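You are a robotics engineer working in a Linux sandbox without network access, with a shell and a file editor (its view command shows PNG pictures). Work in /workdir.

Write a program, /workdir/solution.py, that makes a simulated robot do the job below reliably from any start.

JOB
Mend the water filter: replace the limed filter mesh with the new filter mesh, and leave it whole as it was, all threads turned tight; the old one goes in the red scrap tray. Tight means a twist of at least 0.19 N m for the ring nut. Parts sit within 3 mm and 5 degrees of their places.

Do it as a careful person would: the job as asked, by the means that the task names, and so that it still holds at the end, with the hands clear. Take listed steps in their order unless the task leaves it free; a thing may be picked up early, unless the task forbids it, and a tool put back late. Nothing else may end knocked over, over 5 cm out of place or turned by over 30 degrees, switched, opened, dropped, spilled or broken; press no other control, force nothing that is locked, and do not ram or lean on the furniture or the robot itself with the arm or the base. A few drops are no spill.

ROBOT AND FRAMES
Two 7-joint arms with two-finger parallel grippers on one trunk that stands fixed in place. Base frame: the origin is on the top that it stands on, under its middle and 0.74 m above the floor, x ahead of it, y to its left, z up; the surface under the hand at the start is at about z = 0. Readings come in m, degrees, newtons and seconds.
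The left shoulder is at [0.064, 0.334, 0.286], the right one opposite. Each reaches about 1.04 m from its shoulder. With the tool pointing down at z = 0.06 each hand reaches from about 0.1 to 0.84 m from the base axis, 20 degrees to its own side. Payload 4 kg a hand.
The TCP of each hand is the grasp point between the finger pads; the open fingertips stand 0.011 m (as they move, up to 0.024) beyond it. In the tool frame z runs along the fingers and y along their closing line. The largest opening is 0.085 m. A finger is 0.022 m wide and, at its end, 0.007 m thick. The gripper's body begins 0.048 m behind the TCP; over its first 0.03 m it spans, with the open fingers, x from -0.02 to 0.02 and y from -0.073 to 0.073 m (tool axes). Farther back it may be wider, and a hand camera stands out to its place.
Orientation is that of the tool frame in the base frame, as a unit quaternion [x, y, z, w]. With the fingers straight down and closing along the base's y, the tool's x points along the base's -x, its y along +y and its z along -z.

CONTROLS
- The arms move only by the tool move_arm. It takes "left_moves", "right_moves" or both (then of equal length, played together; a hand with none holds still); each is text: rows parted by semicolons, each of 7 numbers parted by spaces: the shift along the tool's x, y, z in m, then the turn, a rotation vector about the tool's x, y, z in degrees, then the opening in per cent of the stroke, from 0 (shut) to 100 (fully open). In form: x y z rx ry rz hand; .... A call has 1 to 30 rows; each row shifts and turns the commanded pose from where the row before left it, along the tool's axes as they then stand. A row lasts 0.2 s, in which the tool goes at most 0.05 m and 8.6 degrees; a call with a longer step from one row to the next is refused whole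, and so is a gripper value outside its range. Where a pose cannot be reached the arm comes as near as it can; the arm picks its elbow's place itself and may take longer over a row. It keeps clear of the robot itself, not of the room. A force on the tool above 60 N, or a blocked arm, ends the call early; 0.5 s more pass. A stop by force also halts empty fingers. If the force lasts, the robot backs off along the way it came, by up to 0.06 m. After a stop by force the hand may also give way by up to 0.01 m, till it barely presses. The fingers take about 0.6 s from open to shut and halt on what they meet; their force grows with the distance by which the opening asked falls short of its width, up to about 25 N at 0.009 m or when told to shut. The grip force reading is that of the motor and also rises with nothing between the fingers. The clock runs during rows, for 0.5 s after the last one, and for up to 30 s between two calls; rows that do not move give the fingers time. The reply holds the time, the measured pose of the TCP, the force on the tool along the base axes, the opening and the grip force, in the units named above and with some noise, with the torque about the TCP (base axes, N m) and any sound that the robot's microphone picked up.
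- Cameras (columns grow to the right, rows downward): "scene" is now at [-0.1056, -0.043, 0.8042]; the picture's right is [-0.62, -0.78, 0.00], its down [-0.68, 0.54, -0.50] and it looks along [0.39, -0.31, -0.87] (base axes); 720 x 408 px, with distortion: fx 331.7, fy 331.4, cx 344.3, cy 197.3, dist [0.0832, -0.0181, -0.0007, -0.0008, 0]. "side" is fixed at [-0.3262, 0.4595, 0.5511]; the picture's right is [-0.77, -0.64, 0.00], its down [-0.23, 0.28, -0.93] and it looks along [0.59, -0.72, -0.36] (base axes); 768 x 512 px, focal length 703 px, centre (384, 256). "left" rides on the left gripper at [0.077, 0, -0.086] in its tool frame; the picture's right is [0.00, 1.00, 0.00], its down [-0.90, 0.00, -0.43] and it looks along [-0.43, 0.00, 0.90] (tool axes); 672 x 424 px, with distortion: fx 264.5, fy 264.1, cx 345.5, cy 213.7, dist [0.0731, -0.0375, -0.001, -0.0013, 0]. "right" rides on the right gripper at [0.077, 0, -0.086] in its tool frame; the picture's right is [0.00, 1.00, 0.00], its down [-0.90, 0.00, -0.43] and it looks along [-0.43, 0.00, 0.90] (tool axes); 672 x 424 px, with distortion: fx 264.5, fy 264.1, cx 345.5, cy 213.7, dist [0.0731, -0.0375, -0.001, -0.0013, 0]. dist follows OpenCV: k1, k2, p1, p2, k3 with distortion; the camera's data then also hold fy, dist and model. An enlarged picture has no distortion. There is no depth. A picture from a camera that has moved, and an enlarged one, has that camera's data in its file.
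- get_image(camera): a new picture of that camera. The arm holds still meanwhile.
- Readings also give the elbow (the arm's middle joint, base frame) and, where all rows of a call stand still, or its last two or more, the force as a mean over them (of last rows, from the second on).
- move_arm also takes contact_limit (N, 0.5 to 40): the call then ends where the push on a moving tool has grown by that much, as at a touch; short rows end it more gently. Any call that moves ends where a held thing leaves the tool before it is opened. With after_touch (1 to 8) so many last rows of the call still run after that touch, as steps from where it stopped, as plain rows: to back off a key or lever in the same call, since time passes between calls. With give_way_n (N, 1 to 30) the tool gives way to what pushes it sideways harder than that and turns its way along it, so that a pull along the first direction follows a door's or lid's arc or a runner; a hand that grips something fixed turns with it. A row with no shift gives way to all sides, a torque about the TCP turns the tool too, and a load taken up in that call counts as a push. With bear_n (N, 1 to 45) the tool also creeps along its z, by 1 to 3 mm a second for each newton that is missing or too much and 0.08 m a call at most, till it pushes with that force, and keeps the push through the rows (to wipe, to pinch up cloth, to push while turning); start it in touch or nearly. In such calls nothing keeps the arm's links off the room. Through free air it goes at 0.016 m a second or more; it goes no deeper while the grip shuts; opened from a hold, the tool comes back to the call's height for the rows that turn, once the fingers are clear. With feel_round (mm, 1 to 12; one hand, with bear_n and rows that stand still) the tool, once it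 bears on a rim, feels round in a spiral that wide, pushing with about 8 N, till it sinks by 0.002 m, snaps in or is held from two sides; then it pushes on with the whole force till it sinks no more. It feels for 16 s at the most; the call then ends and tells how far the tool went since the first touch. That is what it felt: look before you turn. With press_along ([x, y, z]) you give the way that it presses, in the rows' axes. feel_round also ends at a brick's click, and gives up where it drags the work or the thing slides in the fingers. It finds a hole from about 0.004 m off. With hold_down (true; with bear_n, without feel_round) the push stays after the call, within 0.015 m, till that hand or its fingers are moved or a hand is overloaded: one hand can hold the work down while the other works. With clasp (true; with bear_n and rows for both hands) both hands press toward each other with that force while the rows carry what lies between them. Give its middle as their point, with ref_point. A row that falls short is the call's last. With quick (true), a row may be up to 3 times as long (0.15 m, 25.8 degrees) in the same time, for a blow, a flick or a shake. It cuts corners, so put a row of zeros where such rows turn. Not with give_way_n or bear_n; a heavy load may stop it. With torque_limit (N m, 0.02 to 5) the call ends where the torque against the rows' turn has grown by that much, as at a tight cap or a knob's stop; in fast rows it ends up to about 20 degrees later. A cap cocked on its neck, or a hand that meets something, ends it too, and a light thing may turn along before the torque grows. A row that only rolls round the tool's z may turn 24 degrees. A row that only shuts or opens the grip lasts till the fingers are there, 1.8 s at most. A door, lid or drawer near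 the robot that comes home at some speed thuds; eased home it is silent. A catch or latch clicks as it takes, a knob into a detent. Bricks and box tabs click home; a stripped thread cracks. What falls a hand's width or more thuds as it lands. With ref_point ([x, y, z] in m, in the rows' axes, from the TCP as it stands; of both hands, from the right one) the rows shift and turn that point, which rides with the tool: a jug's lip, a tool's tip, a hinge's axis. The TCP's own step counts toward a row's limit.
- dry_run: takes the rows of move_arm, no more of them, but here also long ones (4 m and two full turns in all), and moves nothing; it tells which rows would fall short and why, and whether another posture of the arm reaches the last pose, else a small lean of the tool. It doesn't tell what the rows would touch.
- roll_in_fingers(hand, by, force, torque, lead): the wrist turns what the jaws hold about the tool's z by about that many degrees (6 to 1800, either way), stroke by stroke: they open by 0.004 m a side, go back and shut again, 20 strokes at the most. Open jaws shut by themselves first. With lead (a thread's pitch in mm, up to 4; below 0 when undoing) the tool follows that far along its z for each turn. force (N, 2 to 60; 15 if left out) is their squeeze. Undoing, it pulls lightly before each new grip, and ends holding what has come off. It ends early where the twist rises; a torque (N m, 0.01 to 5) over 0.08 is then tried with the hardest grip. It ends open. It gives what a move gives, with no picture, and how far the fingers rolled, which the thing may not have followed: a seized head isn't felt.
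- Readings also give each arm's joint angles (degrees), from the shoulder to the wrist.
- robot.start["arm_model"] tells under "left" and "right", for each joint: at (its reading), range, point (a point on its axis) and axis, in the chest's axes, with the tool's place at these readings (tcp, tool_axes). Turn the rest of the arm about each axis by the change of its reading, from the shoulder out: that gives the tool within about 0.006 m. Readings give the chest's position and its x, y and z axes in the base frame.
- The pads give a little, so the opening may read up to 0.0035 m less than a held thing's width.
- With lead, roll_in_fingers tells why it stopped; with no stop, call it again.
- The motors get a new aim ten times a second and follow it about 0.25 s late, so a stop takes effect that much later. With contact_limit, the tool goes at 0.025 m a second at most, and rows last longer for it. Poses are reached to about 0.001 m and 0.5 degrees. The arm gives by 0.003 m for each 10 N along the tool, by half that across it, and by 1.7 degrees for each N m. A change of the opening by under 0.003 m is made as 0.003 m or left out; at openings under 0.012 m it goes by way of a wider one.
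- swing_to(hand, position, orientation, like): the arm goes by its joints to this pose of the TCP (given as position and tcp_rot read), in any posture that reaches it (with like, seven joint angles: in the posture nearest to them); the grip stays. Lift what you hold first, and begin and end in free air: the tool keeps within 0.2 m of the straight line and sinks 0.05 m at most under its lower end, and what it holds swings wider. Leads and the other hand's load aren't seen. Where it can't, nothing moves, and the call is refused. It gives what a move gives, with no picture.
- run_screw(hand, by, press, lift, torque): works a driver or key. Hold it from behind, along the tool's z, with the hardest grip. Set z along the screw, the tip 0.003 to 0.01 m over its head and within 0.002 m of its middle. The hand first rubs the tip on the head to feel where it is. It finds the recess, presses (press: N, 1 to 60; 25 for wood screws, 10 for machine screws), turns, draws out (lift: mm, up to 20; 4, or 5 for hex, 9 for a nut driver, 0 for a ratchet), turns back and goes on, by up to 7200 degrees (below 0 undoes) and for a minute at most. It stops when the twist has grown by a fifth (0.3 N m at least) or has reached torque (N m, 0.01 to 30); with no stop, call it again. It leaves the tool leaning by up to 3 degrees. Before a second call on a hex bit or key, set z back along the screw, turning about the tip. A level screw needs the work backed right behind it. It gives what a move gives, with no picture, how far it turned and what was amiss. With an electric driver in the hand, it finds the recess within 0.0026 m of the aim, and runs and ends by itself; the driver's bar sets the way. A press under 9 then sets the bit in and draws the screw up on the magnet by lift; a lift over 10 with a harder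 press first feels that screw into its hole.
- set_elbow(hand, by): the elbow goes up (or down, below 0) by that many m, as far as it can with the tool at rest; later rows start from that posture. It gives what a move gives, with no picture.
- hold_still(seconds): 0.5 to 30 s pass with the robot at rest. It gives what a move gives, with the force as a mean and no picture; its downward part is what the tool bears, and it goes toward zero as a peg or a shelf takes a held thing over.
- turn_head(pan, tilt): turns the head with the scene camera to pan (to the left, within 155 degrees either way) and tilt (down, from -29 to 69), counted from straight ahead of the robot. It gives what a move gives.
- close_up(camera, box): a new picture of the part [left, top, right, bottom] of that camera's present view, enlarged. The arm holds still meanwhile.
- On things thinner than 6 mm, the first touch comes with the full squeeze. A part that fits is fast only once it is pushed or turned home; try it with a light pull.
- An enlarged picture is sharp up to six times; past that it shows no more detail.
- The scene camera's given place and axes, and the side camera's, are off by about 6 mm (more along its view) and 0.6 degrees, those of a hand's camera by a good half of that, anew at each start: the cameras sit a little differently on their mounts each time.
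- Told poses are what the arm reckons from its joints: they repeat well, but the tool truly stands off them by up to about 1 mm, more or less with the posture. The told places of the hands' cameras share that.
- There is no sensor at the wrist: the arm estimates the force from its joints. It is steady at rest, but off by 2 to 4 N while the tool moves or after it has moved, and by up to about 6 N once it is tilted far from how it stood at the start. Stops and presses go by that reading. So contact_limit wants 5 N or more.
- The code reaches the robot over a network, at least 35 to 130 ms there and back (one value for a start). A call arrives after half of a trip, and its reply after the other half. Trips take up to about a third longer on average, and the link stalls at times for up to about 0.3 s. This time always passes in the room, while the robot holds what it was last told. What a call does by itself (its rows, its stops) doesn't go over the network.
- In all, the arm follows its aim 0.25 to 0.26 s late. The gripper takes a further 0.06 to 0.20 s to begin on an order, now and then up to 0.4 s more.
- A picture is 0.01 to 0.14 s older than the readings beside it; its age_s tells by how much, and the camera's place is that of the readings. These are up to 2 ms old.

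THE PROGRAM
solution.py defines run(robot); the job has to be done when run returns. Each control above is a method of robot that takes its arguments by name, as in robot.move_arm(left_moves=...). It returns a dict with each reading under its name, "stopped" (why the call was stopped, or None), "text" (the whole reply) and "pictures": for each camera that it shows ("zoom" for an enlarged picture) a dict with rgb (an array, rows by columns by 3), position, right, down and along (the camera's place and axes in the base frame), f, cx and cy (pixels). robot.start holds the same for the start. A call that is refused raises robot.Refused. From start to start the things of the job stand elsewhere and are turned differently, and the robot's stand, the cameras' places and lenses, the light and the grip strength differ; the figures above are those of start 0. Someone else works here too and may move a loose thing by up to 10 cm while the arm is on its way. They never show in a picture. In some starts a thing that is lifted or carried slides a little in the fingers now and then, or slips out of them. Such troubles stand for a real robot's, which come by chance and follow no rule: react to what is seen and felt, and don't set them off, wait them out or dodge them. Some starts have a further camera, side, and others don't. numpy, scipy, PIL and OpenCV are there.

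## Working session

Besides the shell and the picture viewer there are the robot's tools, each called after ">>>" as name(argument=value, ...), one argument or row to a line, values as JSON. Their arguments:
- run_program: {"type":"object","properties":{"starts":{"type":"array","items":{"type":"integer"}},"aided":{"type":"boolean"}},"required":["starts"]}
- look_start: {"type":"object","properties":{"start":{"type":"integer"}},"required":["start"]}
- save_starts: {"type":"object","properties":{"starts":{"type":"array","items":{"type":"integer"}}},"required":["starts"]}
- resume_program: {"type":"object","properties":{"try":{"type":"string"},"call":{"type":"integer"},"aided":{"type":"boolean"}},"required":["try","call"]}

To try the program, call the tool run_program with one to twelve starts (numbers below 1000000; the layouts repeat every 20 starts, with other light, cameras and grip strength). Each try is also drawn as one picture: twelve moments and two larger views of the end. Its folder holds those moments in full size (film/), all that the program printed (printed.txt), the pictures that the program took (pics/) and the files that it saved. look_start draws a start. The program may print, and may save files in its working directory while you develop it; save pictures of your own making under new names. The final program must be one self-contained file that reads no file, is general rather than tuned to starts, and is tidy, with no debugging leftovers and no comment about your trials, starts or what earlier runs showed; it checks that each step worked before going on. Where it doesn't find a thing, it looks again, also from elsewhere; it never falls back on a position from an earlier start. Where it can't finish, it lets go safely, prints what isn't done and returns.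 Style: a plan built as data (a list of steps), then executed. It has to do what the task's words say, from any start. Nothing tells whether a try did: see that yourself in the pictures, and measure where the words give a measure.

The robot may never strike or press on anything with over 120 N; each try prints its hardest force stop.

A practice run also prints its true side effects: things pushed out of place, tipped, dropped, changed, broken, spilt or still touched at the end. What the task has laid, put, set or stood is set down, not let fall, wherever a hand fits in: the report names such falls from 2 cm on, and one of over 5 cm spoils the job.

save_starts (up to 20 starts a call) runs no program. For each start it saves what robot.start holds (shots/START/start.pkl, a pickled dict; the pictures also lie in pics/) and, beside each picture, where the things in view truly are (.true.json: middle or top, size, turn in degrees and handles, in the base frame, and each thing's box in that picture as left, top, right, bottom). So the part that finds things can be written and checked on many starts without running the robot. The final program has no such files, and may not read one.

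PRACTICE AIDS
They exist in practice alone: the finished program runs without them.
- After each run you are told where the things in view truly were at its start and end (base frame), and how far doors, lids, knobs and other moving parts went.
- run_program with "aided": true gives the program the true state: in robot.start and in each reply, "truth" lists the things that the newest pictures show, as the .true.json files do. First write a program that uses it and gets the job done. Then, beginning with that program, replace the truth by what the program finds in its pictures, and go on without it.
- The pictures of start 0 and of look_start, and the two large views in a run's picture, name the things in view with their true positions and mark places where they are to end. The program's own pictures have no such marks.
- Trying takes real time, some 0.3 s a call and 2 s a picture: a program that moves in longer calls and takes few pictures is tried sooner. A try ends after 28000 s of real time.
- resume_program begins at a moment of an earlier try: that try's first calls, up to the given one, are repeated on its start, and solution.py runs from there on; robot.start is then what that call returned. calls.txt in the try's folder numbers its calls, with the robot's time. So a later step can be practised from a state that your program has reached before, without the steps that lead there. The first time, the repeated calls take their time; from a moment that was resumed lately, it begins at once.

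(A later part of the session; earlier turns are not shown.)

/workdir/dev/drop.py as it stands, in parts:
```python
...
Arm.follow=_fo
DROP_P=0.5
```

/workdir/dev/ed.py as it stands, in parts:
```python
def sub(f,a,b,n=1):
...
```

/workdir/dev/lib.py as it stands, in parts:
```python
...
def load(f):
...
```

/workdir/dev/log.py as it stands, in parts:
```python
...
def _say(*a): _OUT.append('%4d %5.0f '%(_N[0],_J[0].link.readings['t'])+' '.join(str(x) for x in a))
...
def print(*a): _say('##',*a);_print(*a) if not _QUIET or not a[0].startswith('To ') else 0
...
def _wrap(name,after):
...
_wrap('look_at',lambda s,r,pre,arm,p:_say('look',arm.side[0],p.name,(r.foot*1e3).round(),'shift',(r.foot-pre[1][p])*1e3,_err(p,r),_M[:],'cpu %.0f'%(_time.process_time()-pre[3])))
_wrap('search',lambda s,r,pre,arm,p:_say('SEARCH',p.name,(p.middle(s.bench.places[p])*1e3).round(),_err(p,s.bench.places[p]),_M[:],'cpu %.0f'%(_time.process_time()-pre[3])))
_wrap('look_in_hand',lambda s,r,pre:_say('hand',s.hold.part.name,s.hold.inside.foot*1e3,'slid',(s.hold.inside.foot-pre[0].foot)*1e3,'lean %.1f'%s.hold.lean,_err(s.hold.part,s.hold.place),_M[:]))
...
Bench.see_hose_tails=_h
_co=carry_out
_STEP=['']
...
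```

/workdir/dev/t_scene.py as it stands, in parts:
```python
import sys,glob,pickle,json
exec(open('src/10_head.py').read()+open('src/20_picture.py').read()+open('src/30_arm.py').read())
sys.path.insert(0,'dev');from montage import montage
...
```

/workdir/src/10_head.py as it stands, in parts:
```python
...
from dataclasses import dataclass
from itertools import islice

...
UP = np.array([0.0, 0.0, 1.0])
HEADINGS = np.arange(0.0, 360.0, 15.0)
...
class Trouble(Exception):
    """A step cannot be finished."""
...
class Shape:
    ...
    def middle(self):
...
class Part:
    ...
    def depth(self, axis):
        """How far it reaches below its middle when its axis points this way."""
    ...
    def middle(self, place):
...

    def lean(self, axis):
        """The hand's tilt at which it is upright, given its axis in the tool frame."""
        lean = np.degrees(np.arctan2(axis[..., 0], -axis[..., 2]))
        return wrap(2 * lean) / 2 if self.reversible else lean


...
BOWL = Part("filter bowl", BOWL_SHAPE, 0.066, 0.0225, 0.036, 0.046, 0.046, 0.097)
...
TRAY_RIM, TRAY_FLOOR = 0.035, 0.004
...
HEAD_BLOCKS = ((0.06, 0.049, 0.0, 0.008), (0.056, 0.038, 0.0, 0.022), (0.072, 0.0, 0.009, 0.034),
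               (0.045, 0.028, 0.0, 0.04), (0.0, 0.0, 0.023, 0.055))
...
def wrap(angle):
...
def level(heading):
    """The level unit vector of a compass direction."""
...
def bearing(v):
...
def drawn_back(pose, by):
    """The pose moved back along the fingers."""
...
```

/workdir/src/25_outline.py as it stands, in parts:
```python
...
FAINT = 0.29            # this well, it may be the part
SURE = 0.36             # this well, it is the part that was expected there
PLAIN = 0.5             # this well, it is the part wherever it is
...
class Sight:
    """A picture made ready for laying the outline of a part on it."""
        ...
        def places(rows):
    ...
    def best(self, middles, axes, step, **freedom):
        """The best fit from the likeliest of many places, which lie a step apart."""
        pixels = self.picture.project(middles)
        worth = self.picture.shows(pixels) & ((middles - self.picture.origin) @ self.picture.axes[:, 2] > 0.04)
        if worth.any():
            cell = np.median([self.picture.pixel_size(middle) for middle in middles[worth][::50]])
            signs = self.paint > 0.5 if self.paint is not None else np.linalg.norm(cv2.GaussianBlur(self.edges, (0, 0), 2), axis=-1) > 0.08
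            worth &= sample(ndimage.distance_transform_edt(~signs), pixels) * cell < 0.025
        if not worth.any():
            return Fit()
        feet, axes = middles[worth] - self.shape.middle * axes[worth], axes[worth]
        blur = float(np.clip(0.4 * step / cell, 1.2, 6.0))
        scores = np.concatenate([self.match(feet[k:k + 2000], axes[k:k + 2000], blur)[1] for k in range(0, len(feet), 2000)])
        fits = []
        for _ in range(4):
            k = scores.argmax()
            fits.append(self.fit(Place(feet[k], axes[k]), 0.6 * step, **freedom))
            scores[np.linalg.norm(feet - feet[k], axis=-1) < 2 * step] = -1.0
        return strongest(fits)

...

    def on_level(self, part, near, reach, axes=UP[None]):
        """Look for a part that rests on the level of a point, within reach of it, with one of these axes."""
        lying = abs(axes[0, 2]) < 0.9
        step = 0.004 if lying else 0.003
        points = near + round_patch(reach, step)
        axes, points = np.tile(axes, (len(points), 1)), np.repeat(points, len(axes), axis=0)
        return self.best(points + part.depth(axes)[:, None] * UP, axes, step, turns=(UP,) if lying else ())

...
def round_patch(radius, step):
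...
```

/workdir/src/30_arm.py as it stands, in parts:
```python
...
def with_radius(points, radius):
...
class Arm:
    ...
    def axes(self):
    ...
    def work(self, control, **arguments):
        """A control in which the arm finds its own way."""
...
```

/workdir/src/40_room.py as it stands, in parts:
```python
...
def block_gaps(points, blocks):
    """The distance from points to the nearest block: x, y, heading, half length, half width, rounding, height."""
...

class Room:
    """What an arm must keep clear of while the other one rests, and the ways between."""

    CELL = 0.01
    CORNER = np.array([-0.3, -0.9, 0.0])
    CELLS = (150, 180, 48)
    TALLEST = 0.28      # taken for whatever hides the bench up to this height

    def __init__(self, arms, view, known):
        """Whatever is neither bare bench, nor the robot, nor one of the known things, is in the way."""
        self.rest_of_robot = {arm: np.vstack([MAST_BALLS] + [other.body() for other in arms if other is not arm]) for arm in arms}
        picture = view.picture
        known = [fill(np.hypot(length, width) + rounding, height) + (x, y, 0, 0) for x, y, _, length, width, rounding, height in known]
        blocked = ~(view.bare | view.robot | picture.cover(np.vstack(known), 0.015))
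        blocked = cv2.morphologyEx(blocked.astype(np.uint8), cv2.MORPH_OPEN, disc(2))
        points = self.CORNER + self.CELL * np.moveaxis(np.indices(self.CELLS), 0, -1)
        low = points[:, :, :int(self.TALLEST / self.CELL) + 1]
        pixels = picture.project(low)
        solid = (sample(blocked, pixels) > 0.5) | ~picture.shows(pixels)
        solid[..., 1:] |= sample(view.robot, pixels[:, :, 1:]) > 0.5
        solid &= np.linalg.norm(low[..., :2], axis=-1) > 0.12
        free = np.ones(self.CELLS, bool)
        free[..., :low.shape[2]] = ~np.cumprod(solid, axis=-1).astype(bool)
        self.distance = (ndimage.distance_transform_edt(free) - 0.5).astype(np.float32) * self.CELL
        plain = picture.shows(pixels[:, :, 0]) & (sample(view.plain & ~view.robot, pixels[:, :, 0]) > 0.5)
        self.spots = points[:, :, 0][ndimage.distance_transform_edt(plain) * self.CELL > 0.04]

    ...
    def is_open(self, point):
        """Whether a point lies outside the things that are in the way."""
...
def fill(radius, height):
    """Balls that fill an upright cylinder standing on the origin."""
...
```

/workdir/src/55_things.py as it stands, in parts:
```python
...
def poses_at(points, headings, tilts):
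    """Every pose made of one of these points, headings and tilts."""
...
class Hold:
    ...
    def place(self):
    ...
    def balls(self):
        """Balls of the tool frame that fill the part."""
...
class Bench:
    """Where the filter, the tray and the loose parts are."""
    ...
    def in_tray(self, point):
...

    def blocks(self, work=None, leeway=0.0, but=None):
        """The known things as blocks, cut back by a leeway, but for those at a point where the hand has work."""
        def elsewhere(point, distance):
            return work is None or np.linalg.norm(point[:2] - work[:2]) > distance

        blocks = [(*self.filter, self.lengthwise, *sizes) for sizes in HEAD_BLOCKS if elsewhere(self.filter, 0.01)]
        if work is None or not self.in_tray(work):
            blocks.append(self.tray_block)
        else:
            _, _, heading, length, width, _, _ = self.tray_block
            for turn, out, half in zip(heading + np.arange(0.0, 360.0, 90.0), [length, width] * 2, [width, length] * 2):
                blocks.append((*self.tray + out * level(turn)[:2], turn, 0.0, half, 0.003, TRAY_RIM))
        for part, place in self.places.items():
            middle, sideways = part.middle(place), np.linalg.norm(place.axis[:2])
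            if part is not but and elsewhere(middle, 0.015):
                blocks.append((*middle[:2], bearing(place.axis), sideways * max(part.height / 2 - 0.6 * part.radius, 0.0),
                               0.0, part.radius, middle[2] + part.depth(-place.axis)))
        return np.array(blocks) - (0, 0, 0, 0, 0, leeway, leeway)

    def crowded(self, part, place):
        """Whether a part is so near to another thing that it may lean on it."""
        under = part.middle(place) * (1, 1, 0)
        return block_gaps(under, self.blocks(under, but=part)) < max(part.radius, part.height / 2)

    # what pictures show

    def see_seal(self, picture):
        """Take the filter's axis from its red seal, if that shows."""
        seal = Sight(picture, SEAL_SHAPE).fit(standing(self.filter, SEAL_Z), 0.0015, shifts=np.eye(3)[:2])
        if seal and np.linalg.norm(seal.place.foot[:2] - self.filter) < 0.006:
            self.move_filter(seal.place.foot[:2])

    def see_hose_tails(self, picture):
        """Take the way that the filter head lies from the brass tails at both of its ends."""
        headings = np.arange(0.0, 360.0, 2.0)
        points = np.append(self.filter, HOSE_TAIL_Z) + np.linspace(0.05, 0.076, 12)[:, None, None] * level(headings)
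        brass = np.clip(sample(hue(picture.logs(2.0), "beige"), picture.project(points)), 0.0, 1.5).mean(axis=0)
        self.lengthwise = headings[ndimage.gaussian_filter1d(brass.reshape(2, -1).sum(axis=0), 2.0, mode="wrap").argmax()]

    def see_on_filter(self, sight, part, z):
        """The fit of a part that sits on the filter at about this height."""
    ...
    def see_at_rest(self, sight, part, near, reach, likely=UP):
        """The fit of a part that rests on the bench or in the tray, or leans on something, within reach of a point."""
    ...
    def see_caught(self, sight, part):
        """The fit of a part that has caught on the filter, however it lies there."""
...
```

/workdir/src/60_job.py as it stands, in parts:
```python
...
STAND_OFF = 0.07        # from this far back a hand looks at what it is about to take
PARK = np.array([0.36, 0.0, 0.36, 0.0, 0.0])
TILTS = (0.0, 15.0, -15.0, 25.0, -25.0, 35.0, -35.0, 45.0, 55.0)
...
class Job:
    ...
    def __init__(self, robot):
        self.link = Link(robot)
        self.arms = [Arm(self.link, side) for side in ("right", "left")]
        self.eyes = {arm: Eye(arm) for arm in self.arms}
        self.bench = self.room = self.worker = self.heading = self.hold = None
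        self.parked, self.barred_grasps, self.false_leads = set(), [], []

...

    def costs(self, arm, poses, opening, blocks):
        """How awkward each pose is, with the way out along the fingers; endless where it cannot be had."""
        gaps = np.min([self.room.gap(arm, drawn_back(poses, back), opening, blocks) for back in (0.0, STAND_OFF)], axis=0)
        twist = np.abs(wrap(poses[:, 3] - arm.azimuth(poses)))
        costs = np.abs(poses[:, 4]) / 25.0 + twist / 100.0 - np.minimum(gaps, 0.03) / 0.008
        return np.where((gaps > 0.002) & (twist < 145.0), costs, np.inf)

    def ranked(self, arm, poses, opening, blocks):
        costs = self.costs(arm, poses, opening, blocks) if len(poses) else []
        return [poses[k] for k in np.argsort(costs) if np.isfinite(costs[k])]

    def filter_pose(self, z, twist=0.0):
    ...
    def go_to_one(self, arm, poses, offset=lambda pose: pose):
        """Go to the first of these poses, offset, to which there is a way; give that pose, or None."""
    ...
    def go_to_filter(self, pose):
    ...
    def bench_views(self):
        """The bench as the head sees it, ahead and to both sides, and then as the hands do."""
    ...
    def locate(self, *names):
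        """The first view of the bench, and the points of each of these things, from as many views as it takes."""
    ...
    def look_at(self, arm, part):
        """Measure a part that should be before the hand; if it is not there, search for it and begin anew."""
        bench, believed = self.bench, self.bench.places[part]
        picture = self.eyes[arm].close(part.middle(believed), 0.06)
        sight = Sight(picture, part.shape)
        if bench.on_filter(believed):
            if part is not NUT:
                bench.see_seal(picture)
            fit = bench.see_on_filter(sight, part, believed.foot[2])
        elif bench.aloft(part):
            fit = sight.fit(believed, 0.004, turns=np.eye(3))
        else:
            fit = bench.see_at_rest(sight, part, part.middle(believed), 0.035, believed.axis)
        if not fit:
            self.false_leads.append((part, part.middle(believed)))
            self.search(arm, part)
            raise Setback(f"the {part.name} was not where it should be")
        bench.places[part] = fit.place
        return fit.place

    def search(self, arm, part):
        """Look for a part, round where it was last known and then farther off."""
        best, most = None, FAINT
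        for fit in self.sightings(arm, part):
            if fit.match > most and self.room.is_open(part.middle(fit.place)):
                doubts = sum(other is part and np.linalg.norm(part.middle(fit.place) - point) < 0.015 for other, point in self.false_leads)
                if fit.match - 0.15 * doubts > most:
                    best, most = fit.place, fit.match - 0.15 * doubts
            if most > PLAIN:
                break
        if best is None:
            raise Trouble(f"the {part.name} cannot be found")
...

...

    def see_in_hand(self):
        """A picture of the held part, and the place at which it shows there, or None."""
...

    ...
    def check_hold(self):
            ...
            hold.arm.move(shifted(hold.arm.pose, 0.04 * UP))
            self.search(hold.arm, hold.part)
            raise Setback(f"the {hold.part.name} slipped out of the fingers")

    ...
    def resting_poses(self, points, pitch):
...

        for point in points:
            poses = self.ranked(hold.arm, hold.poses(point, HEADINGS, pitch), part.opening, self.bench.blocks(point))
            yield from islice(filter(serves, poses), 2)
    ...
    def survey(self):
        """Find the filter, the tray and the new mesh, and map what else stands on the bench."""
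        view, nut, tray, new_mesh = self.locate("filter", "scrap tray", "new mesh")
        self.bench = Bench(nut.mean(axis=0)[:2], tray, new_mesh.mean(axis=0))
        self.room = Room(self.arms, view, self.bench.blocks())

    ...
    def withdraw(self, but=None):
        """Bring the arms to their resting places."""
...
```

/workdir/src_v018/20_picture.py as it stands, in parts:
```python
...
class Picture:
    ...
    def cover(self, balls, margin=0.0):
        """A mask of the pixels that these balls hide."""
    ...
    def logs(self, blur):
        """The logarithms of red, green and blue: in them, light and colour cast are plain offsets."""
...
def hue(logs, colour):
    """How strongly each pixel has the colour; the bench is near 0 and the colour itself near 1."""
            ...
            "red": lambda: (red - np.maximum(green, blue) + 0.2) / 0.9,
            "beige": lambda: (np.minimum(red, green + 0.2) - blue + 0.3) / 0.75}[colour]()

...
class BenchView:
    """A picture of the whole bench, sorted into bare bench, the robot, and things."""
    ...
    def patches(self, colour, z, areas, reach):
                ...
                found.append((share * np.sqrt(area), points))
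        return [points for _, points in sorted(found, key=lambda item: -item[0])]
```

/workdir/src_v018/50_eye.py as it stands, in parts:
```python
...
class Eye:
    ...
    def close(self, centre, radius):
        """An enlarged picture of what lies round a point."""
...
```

```bash
cd /workdir && cp -r src src_v019 && cat > /tmp/e.py <<'EOF'
exec(open('/workdir/dev/ed.py').read())
sub('src/20_picture.py','''            "beige": lambda: (np.minimum(red, green + 0.2) - blue + 0.3) / 0.75}[colour]()''',
'''            "brass": lambda: (np.minimum(red, green + 0.2) - blue + 0.3) / 0.75,
            "beige": lambda: 1.2 - np.hypot((red - green - 0.2) / 0.45, (green - blue - 0.39) / 0.27)}[colour]()''')
sub('src/55_things.py','hue(picture.logs(2.0), "beige")','hue(picture.logs(2.0), "brass")')
sub('src/20_picture.py','''        return [points for _, points in sorted(found, key=lambda item: -item[0])]
''','''        return [points for _, points in sorted(found, key=lambda item: -item[0])]

    def changes(self, earlier, known):
        """The points of the bench that differ from an earlier view of the same camera, away from these balls."""
        before = earlier.picture.logs(1.0)
        change = self.picture.logs(1.0) - before
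        change = (change - np.median(change, axis=(0, 1))) * np.exp(before.mean(axis=-1, keepdims=True) / 2)
        change = cv2.GaussianBlur(np.linalg.norm(change, axis=-1), (0, 0), 2.0)
        change *= ~(self.robot | earlier.robot | self.picture.cover(known, 0.004)) / np.median(change)
        points = []
        while change.max() > 8.0 and len(points) < 20:
            row, column = np.unravel_index(change.argmax(), change.shape)
            points.append(self.picture.on_level(np.array([column, row], float), 0.02))
            change[self.picture.cover(with_radius(points[-1][None], 0.035))] = 0.0
        return points
''')
sub('src/25_outline.py','''    def on_level(self, part, near, reach, axes=UP[None]):
        """Look for a part that rests on the level of a point, within reach of it, with one of these axes."""
        lying = abs(axes[0, 2]) < 0.9
        step = 0.004 if lying else 0.003
        points = near + round_patch(reach, step)
''','''    def on_level(self, part, near, reach, axes=UP[None], blocks=()):
        """Look for a part that rests on the level of a point, within reach of it and beside these blocks."""
        lying = abs(axes[0, 2]) < 0.9
        step = 0.004 if lying else 0.003
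        points = near + round_patch(reach, step)
        points = points[beside(points, blocks)]
''')
sub('src/40_room.py','''

class Room:''','''

def beside(points, blocks):
    """Whether a part's middle can be over these points: only a plate is low enough to lie on."""
    return block_gaps(points * (1, 1, 0) + 0.012 * UP, blocks) > 0.003


def block_balls(blocks):
    """Balls that fill an upright cylinder round each block."""
    return np.vstack([fill(np.hypot(length, width) + rounding, height) + (x, y, 0, 0)
                      for x, y, _, length, width, rounding, height in blocks])


class Room:''')
sub('src/40_room.py','''        known = [fill(np.hypot(length, width) + rounding, height) + (x, y, 0, 0) for x, y, _, length, width, rounding, height in known]
        blocked = ~(view.bare | view.robot | picture.cover(np.vstack(known), 0.015))''','''        blocked = ~(view.bare | view.robot | picture.cover(block_balls(known), 0.015))''')
s=open('/workdir/src/55_things.py').read()
a=s.index('    def blocks(self, work=None');b=s.index('    # what pictures show')
s=s[:a]+'''    def head_blocks(self):
        return [(*self.filter, self.lengthwise, *sizes) for sizes in HEAD_BLOCKS]

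    def rim_blocks(self):
        _, _, heading, length, width, _, _ = self.tray_block
        sides = zip(heading + np.arange(0.0, 360.0, 90.0), [length, width] * 2, [width, length] * 2)
        return [(*self.tray + out * level(turn)[:2], turn, 0.0, half, 0.003, TRAY_RIM) for turn, out, half in sides]

    def part_blocks(self, but=None):
        return [part.block(place) for part, place in self.places.items() if part is not but]

    def blocks(self, work=None, leeway=0.0):
        """The known things as blocks, cut back by a leeway, but for those at a point where the hand has work."""
        blocks = self.head_blocks() + self.part_blocks()
        if work is not None:
            blocks = [block for block in blocks if np.linalg.norm(block[:2] - work[:2]) > 0.012]
        blocks += self.rim_blocks() if work is not None and self.in_tray(work) else [self.tray_block]
        return np.array(blocks) - (0, 0, 0, 0, 0, leeway, leeway)

'''+s[b:]
open('/workdir/src/55_things.py','w').write(s)
sub('src/55_things.py','''        fits = []
        for fit in [sight.on_level(part, near * (1, 1, 0), reach, axes) for axes in part.rests]:
            if fit.match < FAINT:
                continue
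            crowded = self.crowded(part, fit.place)
''','''        fits, others = [], self.head_blocks() + self.rim_blocks() + self.part_blocks(but=part)
        for fit in [sight.on_level(part, near * (1, 1, 0), reach, axes, others) for axes in part.rests]:
            if fit.match < FAINT or not beside(part.middle(fit.place), others):
                continue
            crowded = block_gaps(part.middle(fit.place) * (1, 1, 0), others) < max(part.radius, part.height / 2)
''')
sub('src/10_head.py','''    def lean(self, axis):''','''    def block(self, place):
        """The block that it fills."""
        x, y, z = self.middle(place)
        length = np.linalg.norm(place.axis[:2]) * max(self.height / 2 - 0.6 * self.radius, 0.0)
        return x, y, bearing(place.axis), length, 0.0, self.radius, z + self.depth(-place.axis)

    def lean(self, axis):''')
s=open('/workdir/src/60_job.py').read()
a=s.index('    def search(self, arm, part)');b=s.index('    def see_in_hand(self)')
s=s[:a]+'''    def search(self, part):
        """Look for a part till it shows plainly, or else take its best sighting; those that have misled count less."""
        best, most = None, FAINT
        for fit, enough in self.sightings(part):
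            if fit.match > most and self.room.is_open(part.middle(fit.place)):
                misled = [point for other, point in self.false_leads if other is part]
                worth = fit.match - 0.15 * sum(np.linalg.norm(part.middle(fit.place) - point) < 0.015 for point in misled)
                if worth > most:
                    best, most = fit.place, worth
            if most > enough:
                break
        if best is None:
            raise Trouble(f"the {part.name} cannot be found")
        self.bench.places[part] = best

    def sightings(self, part):
        """Fits of a part, and the match that settles it: where the bench has changed, on the filter, where it last was."""
        bench, last = self.bench, part.middle(self.bench.places[part]) * (1, 1, 0)
        self.withdraw()
        changes = next(self.bench_views()).changes(self.first_view, block_balls(self.first_parts + bench.part_blocks(but=part)))
        for point in sorted(filter(self.room.is_open, changes), key=lambda point: np.linalg.norm(point - last))[:4]:
            for sight in islice(self.sights(part, point, 0.07), 1):
                yield bench.see_at_rest(sight, part, point, 0.04), SURE
        self.go_to_filter(self.filter_pose(0.2))
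        at_filter = Sight(self.eyes[self.worker].close(np.append(bench.filter, 0.06), 0.1), part.shape)
        yield bench.see_on_filter(at_filter, part, part.seat), PLAIN
        # The filter's own edges show through a clear part, so it is looked for among them last.
        if part is not BOWL:
            yield bench.see_caught(at_filter, part), PLAIN
        for sight in self.sights(part, last, 0.13):
            yield bench.see_at_rest(sight, part, last, 0.15), SURE
        if part is BOWL:
            yield bench.see_caught(at_filter, part), PLAIN

    def sights(self, part, point, radius):
        """Pictures of what lies round a point, from one side after another, by a hand that can get there."""
        for arm in sorted(self.arms, key=lambda arm: arm is not self.worker):
            poses = drawn_back(poses_at(point, HEADINGS, TILTS), radius + 0.07)
            poses = self.ranked(arm, poses, arm.width, self.bench.blocks())
            pose = self.go_to_one(arm, poses)
            if pose is not None:
                while pose is not None:
                    yield Sight(self.eyes[arm].close(point, radius), part.shape)
                    poses = [other for other in poses if abs(wrap(other[3] - pose[3])) > 100.0]
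                    pose = self.go_to_one(arm, poses)
                return

'''+s[b:]
open('/workdir/src/60_job.py','w').write(s)
sub('src/60_job.py','self.search(arm, part)','self.search(part)')
sub('src/60_job.py','self.search(hold.arm, hold.part)','self.search(hold.part)')
sub('src/60_job.py','''        view, nut, tray, new_mesh = self.locate("filter", "scrap tray", "new mesh")
        self.bench = Bench(nut.mean(axis=0)[:2], tray, new_mesh.mean(axis=0))
        self.room = Room(self.arms, view, self.bench.blocks())''','''        self.first_view, nut, tray, new_mesh = self.locate("filter", "scrap tray", "new mesh")
        self.bench = Bench(nut.mean(axis=0)[:2], tray, new_mesh.mean(axis=0))
        self.first_parts = self.bench.part_blocks()
        self.room = Room(self.arms, self.first_view, self.bench.blocks())''')
sub('src/60_job.py','''self.bench = self.room = self.worker = self.heading = self.hold = None''','''self.bench = self.room = self.first_view = self.first_parts = None
        self.worker = self.heading = self.hold = None''')
sub('dev/log.py',"_wrap('search',lambda s,r,pre,arm,p:","_wrap('search',lambda s,r,pre,p:")
sub('dev/log.py',"_co=carry_out","""_ch=BenchView.changes
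def _cg(self,*a):
    r=_ch(self,*a);_say('CHANGES',[(p[:2]*1e3).round().astype(int).tolist() for p in r]);return r
BenchView.changes=_cg
_co=carry_out""")
sub('dev/sum.py',"'SEARCH',","'SEARCH','CHANGES',")
EOF
python3 /tmp/e.py && python3 dev/sum.py runs/019_start1 runs/019_start21 | grep -v rolled | sed -E 's/\[[0-9., ]{60,}\]/[..]/; s/## To [^:]*:/##/' | cut -c1-170; sed -n 215,240p runs/019_start1/calls.txt | cut -c1-160
```

```text
===== runs/019_start1
 23 46 calib left 5 [-2.7 0.8 -5.6] [-0.1 -0.3 -0. ] [ 214.8 -100.5 59.9] misfit 0.46
 41 153 ['heard: thud']
 42 153 DROP ring nut [265. -6. 133.] spin 0
 49 160 SEARCH ring nut [197. -17. 17.] err [ 2. -1.7 -7.3] tilt 163/143 [0.4, 0.42, 0.58, 0.49, 0.53, 0.62] cpu 5
 49 160 ## the ring nut slipped out of the fingers
 106 260 ['heard: thud']
 107 260 DROP new mesh [255. -23. 111.] spin 17
 114 268 SEARCH new mesh [238. 8. 16.] err [ 1.8 -1.1 3.6] tilt 83/90 [0.09, 0.56, 0.58] cpu 3
 114 268 ## the new mesh slipped out of the fingers
 149 306 SEARCH new mesh [238. 8. 15.] err [ 1.6 -0.7 3.4] tilt 84/90 [0.14, 0.53, 0.58, 0.0, 0.26, 0.23, 0.36, 0.38, 0.0, 0.21, 0.24, 0.42, 0.46, 0.0, 0.0, 0.0, 0.0, 0.0
 149 306 FAILED look_at [0.14, 0.53, 0.58, 0.0, 0.26, 0.23, 0.36, 0.38, 0.0, 0.21, 0.24, 0.42, 0.46, 0.0, 0.0, 0.0, 0.0, 0.0, 0.0, 0.34, 0.29, 0.0, 0.0, 0.0, 0.0, 0.0, 0.
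 149 306 ## the new mesh was not where it should be
 185 363 SEARCH new mesh [243. -10. 14.] err [ 7.4 -18.7 1.5] tilt 92/90 [0.11, 0.52, 0.55, 0.0, 0.27, 0.24, 0.35, 0.37, 0.0, 0.18, 0.22, 0.42, 0.45, 0.0, 0.0, 0.0, 0.0, 
 185 363 FAILED look_at [0.11, 0.52, 0.55, 0.0, 0.27, 0.24, 0.35, 0.37, 0.0, 0.18, 0.22, 0.42, 0.45, 0.0, 0.0, 0.0, 0.0, 0.0, 0.0, 0.33, 0.28, 0.0, 0.0, 0.0, 0.0, 0.0, 0.
 185 363 ## the new mesh was not where it should be
 189 386 look l new mesh [215. -10. 16.] shift [-42.6 22.5 1.3] err [ 0.2 -1.9 2.2] tilt 94/90 [0.09, 0.63, 0.58] cpu 2
 189 386 ## the new mesh is not quite where it was thought to be
 193 393 look l new mesh [214. -8. 12.] shift [-1.4 1.8 -3.3] err [-0.5 -0.9 0.6] tilt 90/90 [0.22, 0.43, 0.43] cpu 3
 228 458 hand new mesh [21.6 0. 40.1] slid [ 3.1 0. -2.8] lean -44.9 err [ 1.9 -0.8 0.2] tilt 6/180 [0.69, 0.69]
 231 465 MOVED leaflet [0.576, 0.14, 0.133] [0.578, 0.144, 0.133]
 268 527 ['heard: thud']
 269 527 DROP bowl [268. -30. 117.] spin 17
 276 536 SEARCH bowl [192. -22. 39.] err [-122.8 18.2 18.7] tilt 157/95 [0.39, 0.35, 0.39, 0.41, 0.29, 0.74] cpu 16
 276 536 ## the bowl slipped out of the fingers
 280 556 look l bowl [181. -14. 11.] shift [-21.1 15.9 -58.3] err [-122.4 15.1 19.8] tilt 29/95 [0.3, 0.34, 0.3, 0.49, 0.4, 0.33] cpu 2
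 280 556 ## the bowl is not quite where it was thought to be
 284 561 look l bowl [190. -23. 21.] shift [ 8.8 -9.2 10.5] err [-117. 9.9 32.6] tilt 19/95 [0.31, 0.29, 0.29, 0.59, 0.45] cpu 2
 284 561 ## the bowl is not quite where it was thought to be
 294 584 SEARCH bowl [189. -2. 37.] err [-126. 38.4 17. ] tilt 12/95 [0.48, 0.56, 0.53, 0.71, 0.67, 0.53] cpu 8
 294 584 FAILED look_at [0.48, 0.56, 0.53, 0.71, 0.67, 0.53] [([0.315, -0.04, 0.02], 95)]
 294 584 ## the bowl was not where it should be
 300 604 look l bowl [181. -15. 5.] shift [-4.4 -7.5 0. ] err [-139.3 19.9 17.1] tilt 12/95 [0.41, 0.4, 0.31, 0.65, 0.64, 0.42] cpu 2
 300 604 ## the bowl is not quite where it was thought to be
 304 609 look l bowl [183. -13. 11.] shift [2.5 2.4 6.3] err [-142.6 15.1 19.8] tilt 30/95 [0.3, 0.29, 0.31, 0.59, 0.44] cpu 2
 304 609 ## the bowl is not quite where it was thought to be
 308 614 look l bowl [212. -29. 34.] shift [ 28.6 -15.9 23.3] err [-135.8 11.5 9.5] tilt 99/95 [0.27, 0.28, 0.32, 0.42] cpu 2
 308 614 ## the bowl is not quite where it was thought to be
 312 622 look l bowl [183. -19. 10.] shift [-28.4 9.4 -24.4] err [-120.3 22.8 21. ] tilt 20/95 [0.31, 0.32, 0.33, 0.59, 0.56, 0.4] cpu 2
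 312 622 ## the bowl is not quite where it was thought to be
 316 628 look l bowl [203. -12. 68.] shift [19.4 7.4 58.2] err [-123.1 27.8 17.1] tilt 161/95 [0.28, 0.3, 0.38, 0.63, 0.37] cpu 2
 316 628 ## the bowl is not quite where it was thought to be
 320 633 look l bowl [204. -9. 68.] shift [1.3 2.5 0.1] err [-121.5 30.2 17. ] tilt 161/95 [0.28, 0.31, 0.36, 0.55, 0.38] cpu 2
 328 647 ## the fingers did not get the bowl
 333 657 look l bowl [167. -12. 68.] shift [-37.4 -3. 0. ] err [-141.4 26.6 16. ] tilt 168/95 [0.41, 0.38, 0.35, 0.61, 0.64, 0.37] cpu 2
 333 657 ## the bowl is not quite where it was thought to be
 337 666 look l bowl [181. -15. 5.] shift [ 14.6 -2.2 -63.3] err [-126.4 24.3 17.1] tilt 13/95 [0.38, 0.39, 0.33, 0.61, 0.57, 0.4] cpu 2
 337 666 ## the bowl is not quite where it was thought to be
 342 678 look l bowl [180. -11. 6.] shift [-1.8 3.1 0.7] err [-143.6 27.7 17.6] tilt 15/95 [0.38, 0.36, 0.36, 0.62, 0.61, 0.4] cpu 2
 342 678 ## the bowl is not quite where it was thought to be
 352 697 SEARCH bowl [183. -23. 38.] err [-132. 16.8 18.2] tilt 18/95 [0.53, 0.5, 0.54, 0.72, 0.53] cpu 7
 352 697 FAILED look_at [0.53, 0.5, 0.54, 0.72, 0.53] [([0.315, -0.04, 0.02], 95)]
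 352 697 ## the bowl was not where it should be
 356 707 look l bowl [183. -10. 11.] shift [3. 3.4 4.7] err [-128.8 13.1 19.9] tilt 31/95 [0.3, 0.28, 0.34, 0.57, 0.44] cpu 2
 363 721 ## the fingers did not get the bowl
 366 730 joints untangle left [35. 7. 41. 91. -5. 84. 6.] [ 5. 6. 6. 90. -1. 84. 1.] 2.5 s
 366 730 ## Stopped: it went wrong too often. Not done: fit the bowl; put the ring nut on; tighten the ring nut; draw the hands clear.
===== runs/019_start21
 23 48 calib left 5 [-0.3 -0.4 -1.4] [ 0.4 -0. -0.1] [215.6 -99.7 60. ] misfit 0.37
 66 194 ['heard: thud']
 67 194 DROP bowl [ 289. -133. 120.] spin 12
 74 203 SEARCH bowl [ 193. -192. 21.] err [-253.4 8.4 0.6] tilt 93/95 [0.41, 0.31, 0.62, 0.47, 0.53, 0.61] cpu 6
 74 203 ## the bowl slipped out of the fingers
 78 214 look l bowl [ 159. -152. 32.] shift [-35.4 72.2 9.5] err [-255.3 45.5 4.8] tilt 103/95 [0.17, 0.13, 0.33, 0.5] cpu 2
 78 214 ## the bowl is not quite where it was thought to be
 89 236 DROP limed mesh [ 224. -211. 90.] spin -18
 99 260 SEARCH limed mesh [ 168. -181. 14.] err [3. 0.2 0.9] tilt 90/90 [0.25, 0.42, 0.42, 0.09, 0.49, 0.31, 0.61, 0.42, 0.61] cpu 20
 99 260 ## the limed mesh slipped out of the fingers
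 101 276 ## Stopped: no hand can get to the limed mesh. Not done: put the limed mesh in the scrap tray; fit the new mesh; fit the bowl; put the ring nut on; tighten the r
215 436.1 s move_arm
216 436.3 s close_up
217 439.9 s move_arm
218 440.9 s move_arm
219 442.0 s move_arm
220 446.3 s move_arm
221 447.7 s move_arm
222 447.8 s close_up
223 451.7 s move_arm
224 452.1 s dry_run
225 456.2 s move_arm
226 457.8 s set_elbow
227 457.9 s close_up
228 460.5 s move_arm
229 461.5 s move_arm
230 462.4 s move_arm
231 465.0 s move_arm
232 466.4 s move_arm
233 468.5 s move_arm
234 468.6 s close_up
235 470.9 s dry_run
236 474.1 s move_arm
237 475.7 s set_elbow
238 476.7 s move_arm
239 476.8 s close_up
240 480.1 s move_arm
```

```bash
cd /workdir && cat > dev/t20.py <<'EOF'
exec(open('dev/lib.py').read())
L=pickle.load(open('runs/019_start1/log.pkl','rb'))
for e in L:
    if e['n'] in(226,227,233,234): print(e['n'],e['tag'],e['tool']['left'][0],e['tool']['left'][1][:,2],e['tool']['left'][1][:,0])
e=L[0];print([(t['name'],t['centre'],t.get('size'),t.get('yaw')) for t in e['truth']])
im=cv2.resize(np.asarray(e['pic']['rgb'])[:,:,::-1],None,fx=2,fy=2);cv2.imwrite('view/a.png',im)
EOF
python3 dev/t20.py; ls runs/019_start1 runs/019_start1/film; grep -n "" runs/019_start1/log.txt | sed -n '/ 22[0-9] /,/ 23[5-9] /p' | cut -c1-200 | head -20
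```

```text
227 look_in_hand new filter mesh [ 0.3632 -0.1398  0.0751] [-0.6343  0.0013 -0.7731] [ 0.7731 -0.0038 -0.6343]
234 look_at new filter mesh [ 0.406  -0.1391  0.0893] [-0.7017 -0.0026 -0.7125] [ 0.7125  0.0011 -0.7017]
runs/019_start1:
calls.txt
film
film.png
log.pkl
log.txt
pics
printed.txt
solution.py

runs/019_start1/film:
00_0s.png
01_24s.png
02_47s.png
03_139s.png
04_178s.png
05_222s.png
06_265s.png
07_327s.png
08_405s.png
09_502s.png
10_622s.png
11_730s.png
29:  88   226 touch z 0.0489
30:  92   229 look l limed filter mesh [ 228. -288.    4.] shift [0.2 0.3 0.3] err [-0.8 -0.1  0. ] tilt 0/0 [0.83, 0.35, 0.42] cpu 3
31:  93   229 tray True [ 223.8 -286.5] [164.1 131.8] [0.23, -0.29, 0.018]
32:  93   229 == fit the new mesh
33:  97   239 look l new filter mesh [244. 177.   0.] shift [-6.  -1.9  0. ] err [0.7 0.3 0. ] tilt 0/0 [0.86, 0.31] cpu 2
53: 223   448 ref  new filter mesh [-2.9 -0.3  5.1] l tilt 50 lean -40 w 24.8 err [-0.6 -0.3 -0.5] tilt 90/90 [0.71, 0.6]
54: 228   458 hand new filter mesh [21.6  0.  40.1] slid [ 3.1  0.  -2.8] lean -44.9 err [ 1.9 -0.8  0.2] tilt 6/180 [0.69, 0.69]
55: 231   465 MOVED leaflet [0.576, 0.14, 0.133] [0.578, 0.144, 0.133]
56: 231   465 touch z 0.0452
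57: 235   468 look l new filter mesh [ 345. -140.    0.] shift [-4.6  0.1 -1.5] err [-0.2 -1.   0. ] tilt 0/180 [0.73, 0.4] cpu 2Traceback (most recent call last):
  File "/workdir/dev/t20.py", line 5, in <module>
    e=L[0];print([(t['name'],t['centre'],t.get('size'),t.get('yaw')) for t in e['truth']])
                             ~^^^^^^^^^^
KeyError: 'centre'
```

```bash
cd /workdir && sed -i "s/t\['centre'\],t.get('size')/t.get('centre'),t.get('size')/" dev/t20.py && python3 dev/t20.py
```

```text
227 look_in_hand new filter mesh [ 0.3632 -0.1398  0.0751] [-0.6343  0.0013 -0.7731] [ 0.7731 -0.0038 -0.6343]
234 look_at new filter mesh [ 0.406  -0.1391  0.0893] [-0.7017 -0.0026 -0.7125] [ 0.7125  0.0011 -0.7017]
[('new filter mesh', [0.243, 0.177, 0.027], [0.025, 0.025, 0.054], -146.0), ('filter bowl', [0.215, -0.1, 0.079], [0.045, 0.045, 0.066], -90.0), ('ring nut', [0.215, -0.1, 0.052], [0.058, 0.058, 0.017], -90.0), ('limed filter mesh', [0.215, -0.1, 0.07], [0.025, 0.025, 0.054], -90.0), ('red scrap tray', None, [0.14, 0.11], -90.0), ('leaflet', [0.576, 0.14, 0.133], [0.42, 0.193, 0.265], -108.0), ('scrap tray', [0.23, -0.29, 0.018], [0.15, 0.12, 0.035], -90.0)]
```

View /workdir/view/a.png

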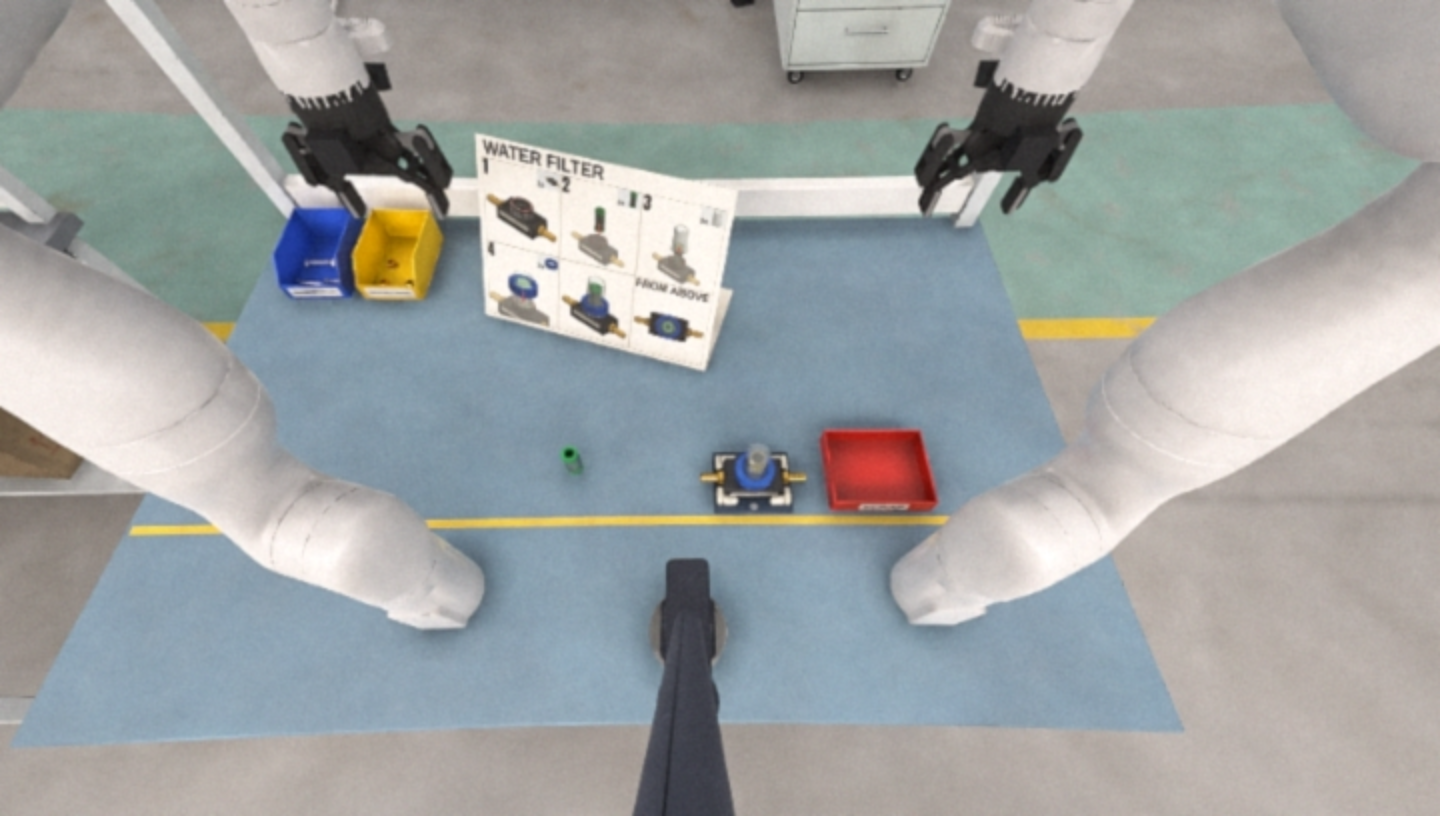

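View /workdir/runs/019_start1/film.png

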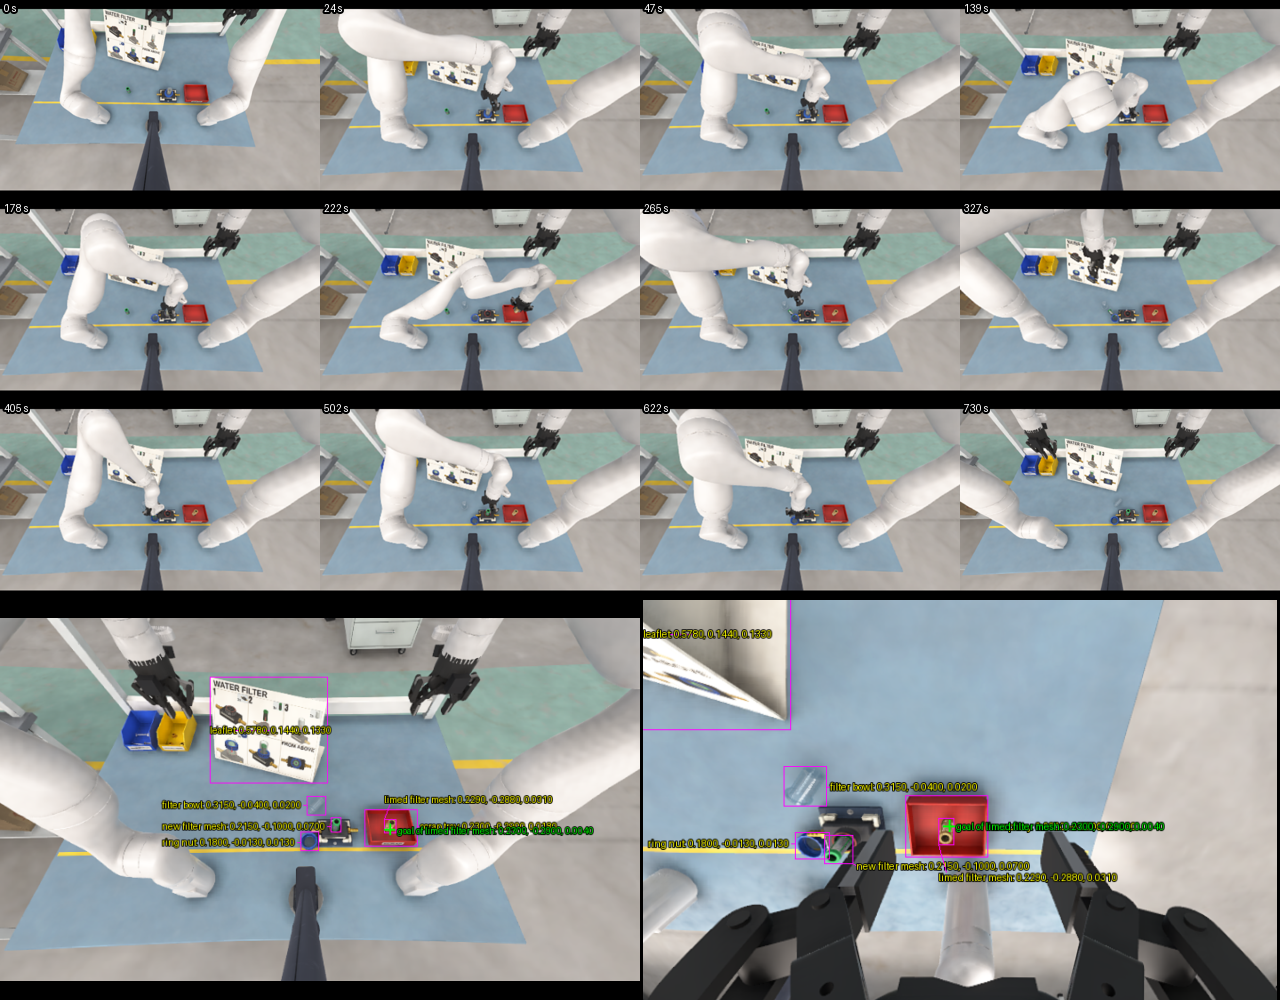

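```bash
cd /workdir && cat > /tmp/e.py <<'EOF'
exec(open('/workdir/dev/ed.py').read())
sub('src/60_job.py','''    def costs(self, arm, poses, opening, blocks):
        """How awkward each pose is, with the way out along the fingers; endless where it cannot be had."""''','''    def costs(self, arm, poses, opening, blocks, room=TIGHT):
        """How awkward each pose is, with the way out along the fingers; endless where it leaves too little room."""''')
sub('src/60_job.py','np.where((gaps > 0.002) & (twist < 145.0)','np.where((gaps > room) & (twist < 145.0)')
sub('src/60_job.py','''    def ranked(self, arm, poses, opening, blocks):
        costs = self.costs(arm, poses, opening, blocks) if len(poses) else []''','''    def ranked(self, arm, poses, opening, blocks, room=TIGHT):
        costs = self.costs(arm, poses, opening, blocks, room) if len(poses) else []''')
sub('src/60_job.py','''PARK = np''','''ROOMY, TIGHT = 0.02, 0.002  # gaps round the arm
PARK = np''')
sub('src/60_job.py','''        for point in points:
            poses = self.ranked(hold.arm, hold.poses(point, HEADINGS, pitch), part.opening, self.bench.blocks(point))''','''        for room, point in product((ROOMY, TIGHT), points):
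            poses = self.ranked(hold.arm, hold.poses(point, HEADINGS, pitch), part.opening, self.bench.blocks(point), room)''')
sub('src/10_head.py','import islice','import islice, product')
sub('dev/drop.py','DROP_P=0.5','DROP_P=0.3')
EOF
python3 /tmp/e.py && cat src/*.py dev/log.py dev/drop.py > solution.py && python3 -c "import solution" && cat > dev/s.sh <<'EOF'
#!/bin/bash
cd /workdir; python3 dev/sum.py "$@" | grep -v rolled | sed -E 's/\[[0-9., ]{60,}\]/[..]/; s/## To [^:]*:/##/' | cut -c1-${W:-150}
EOF
chmod +x dev/s.sh
```

```text
(no output)
```

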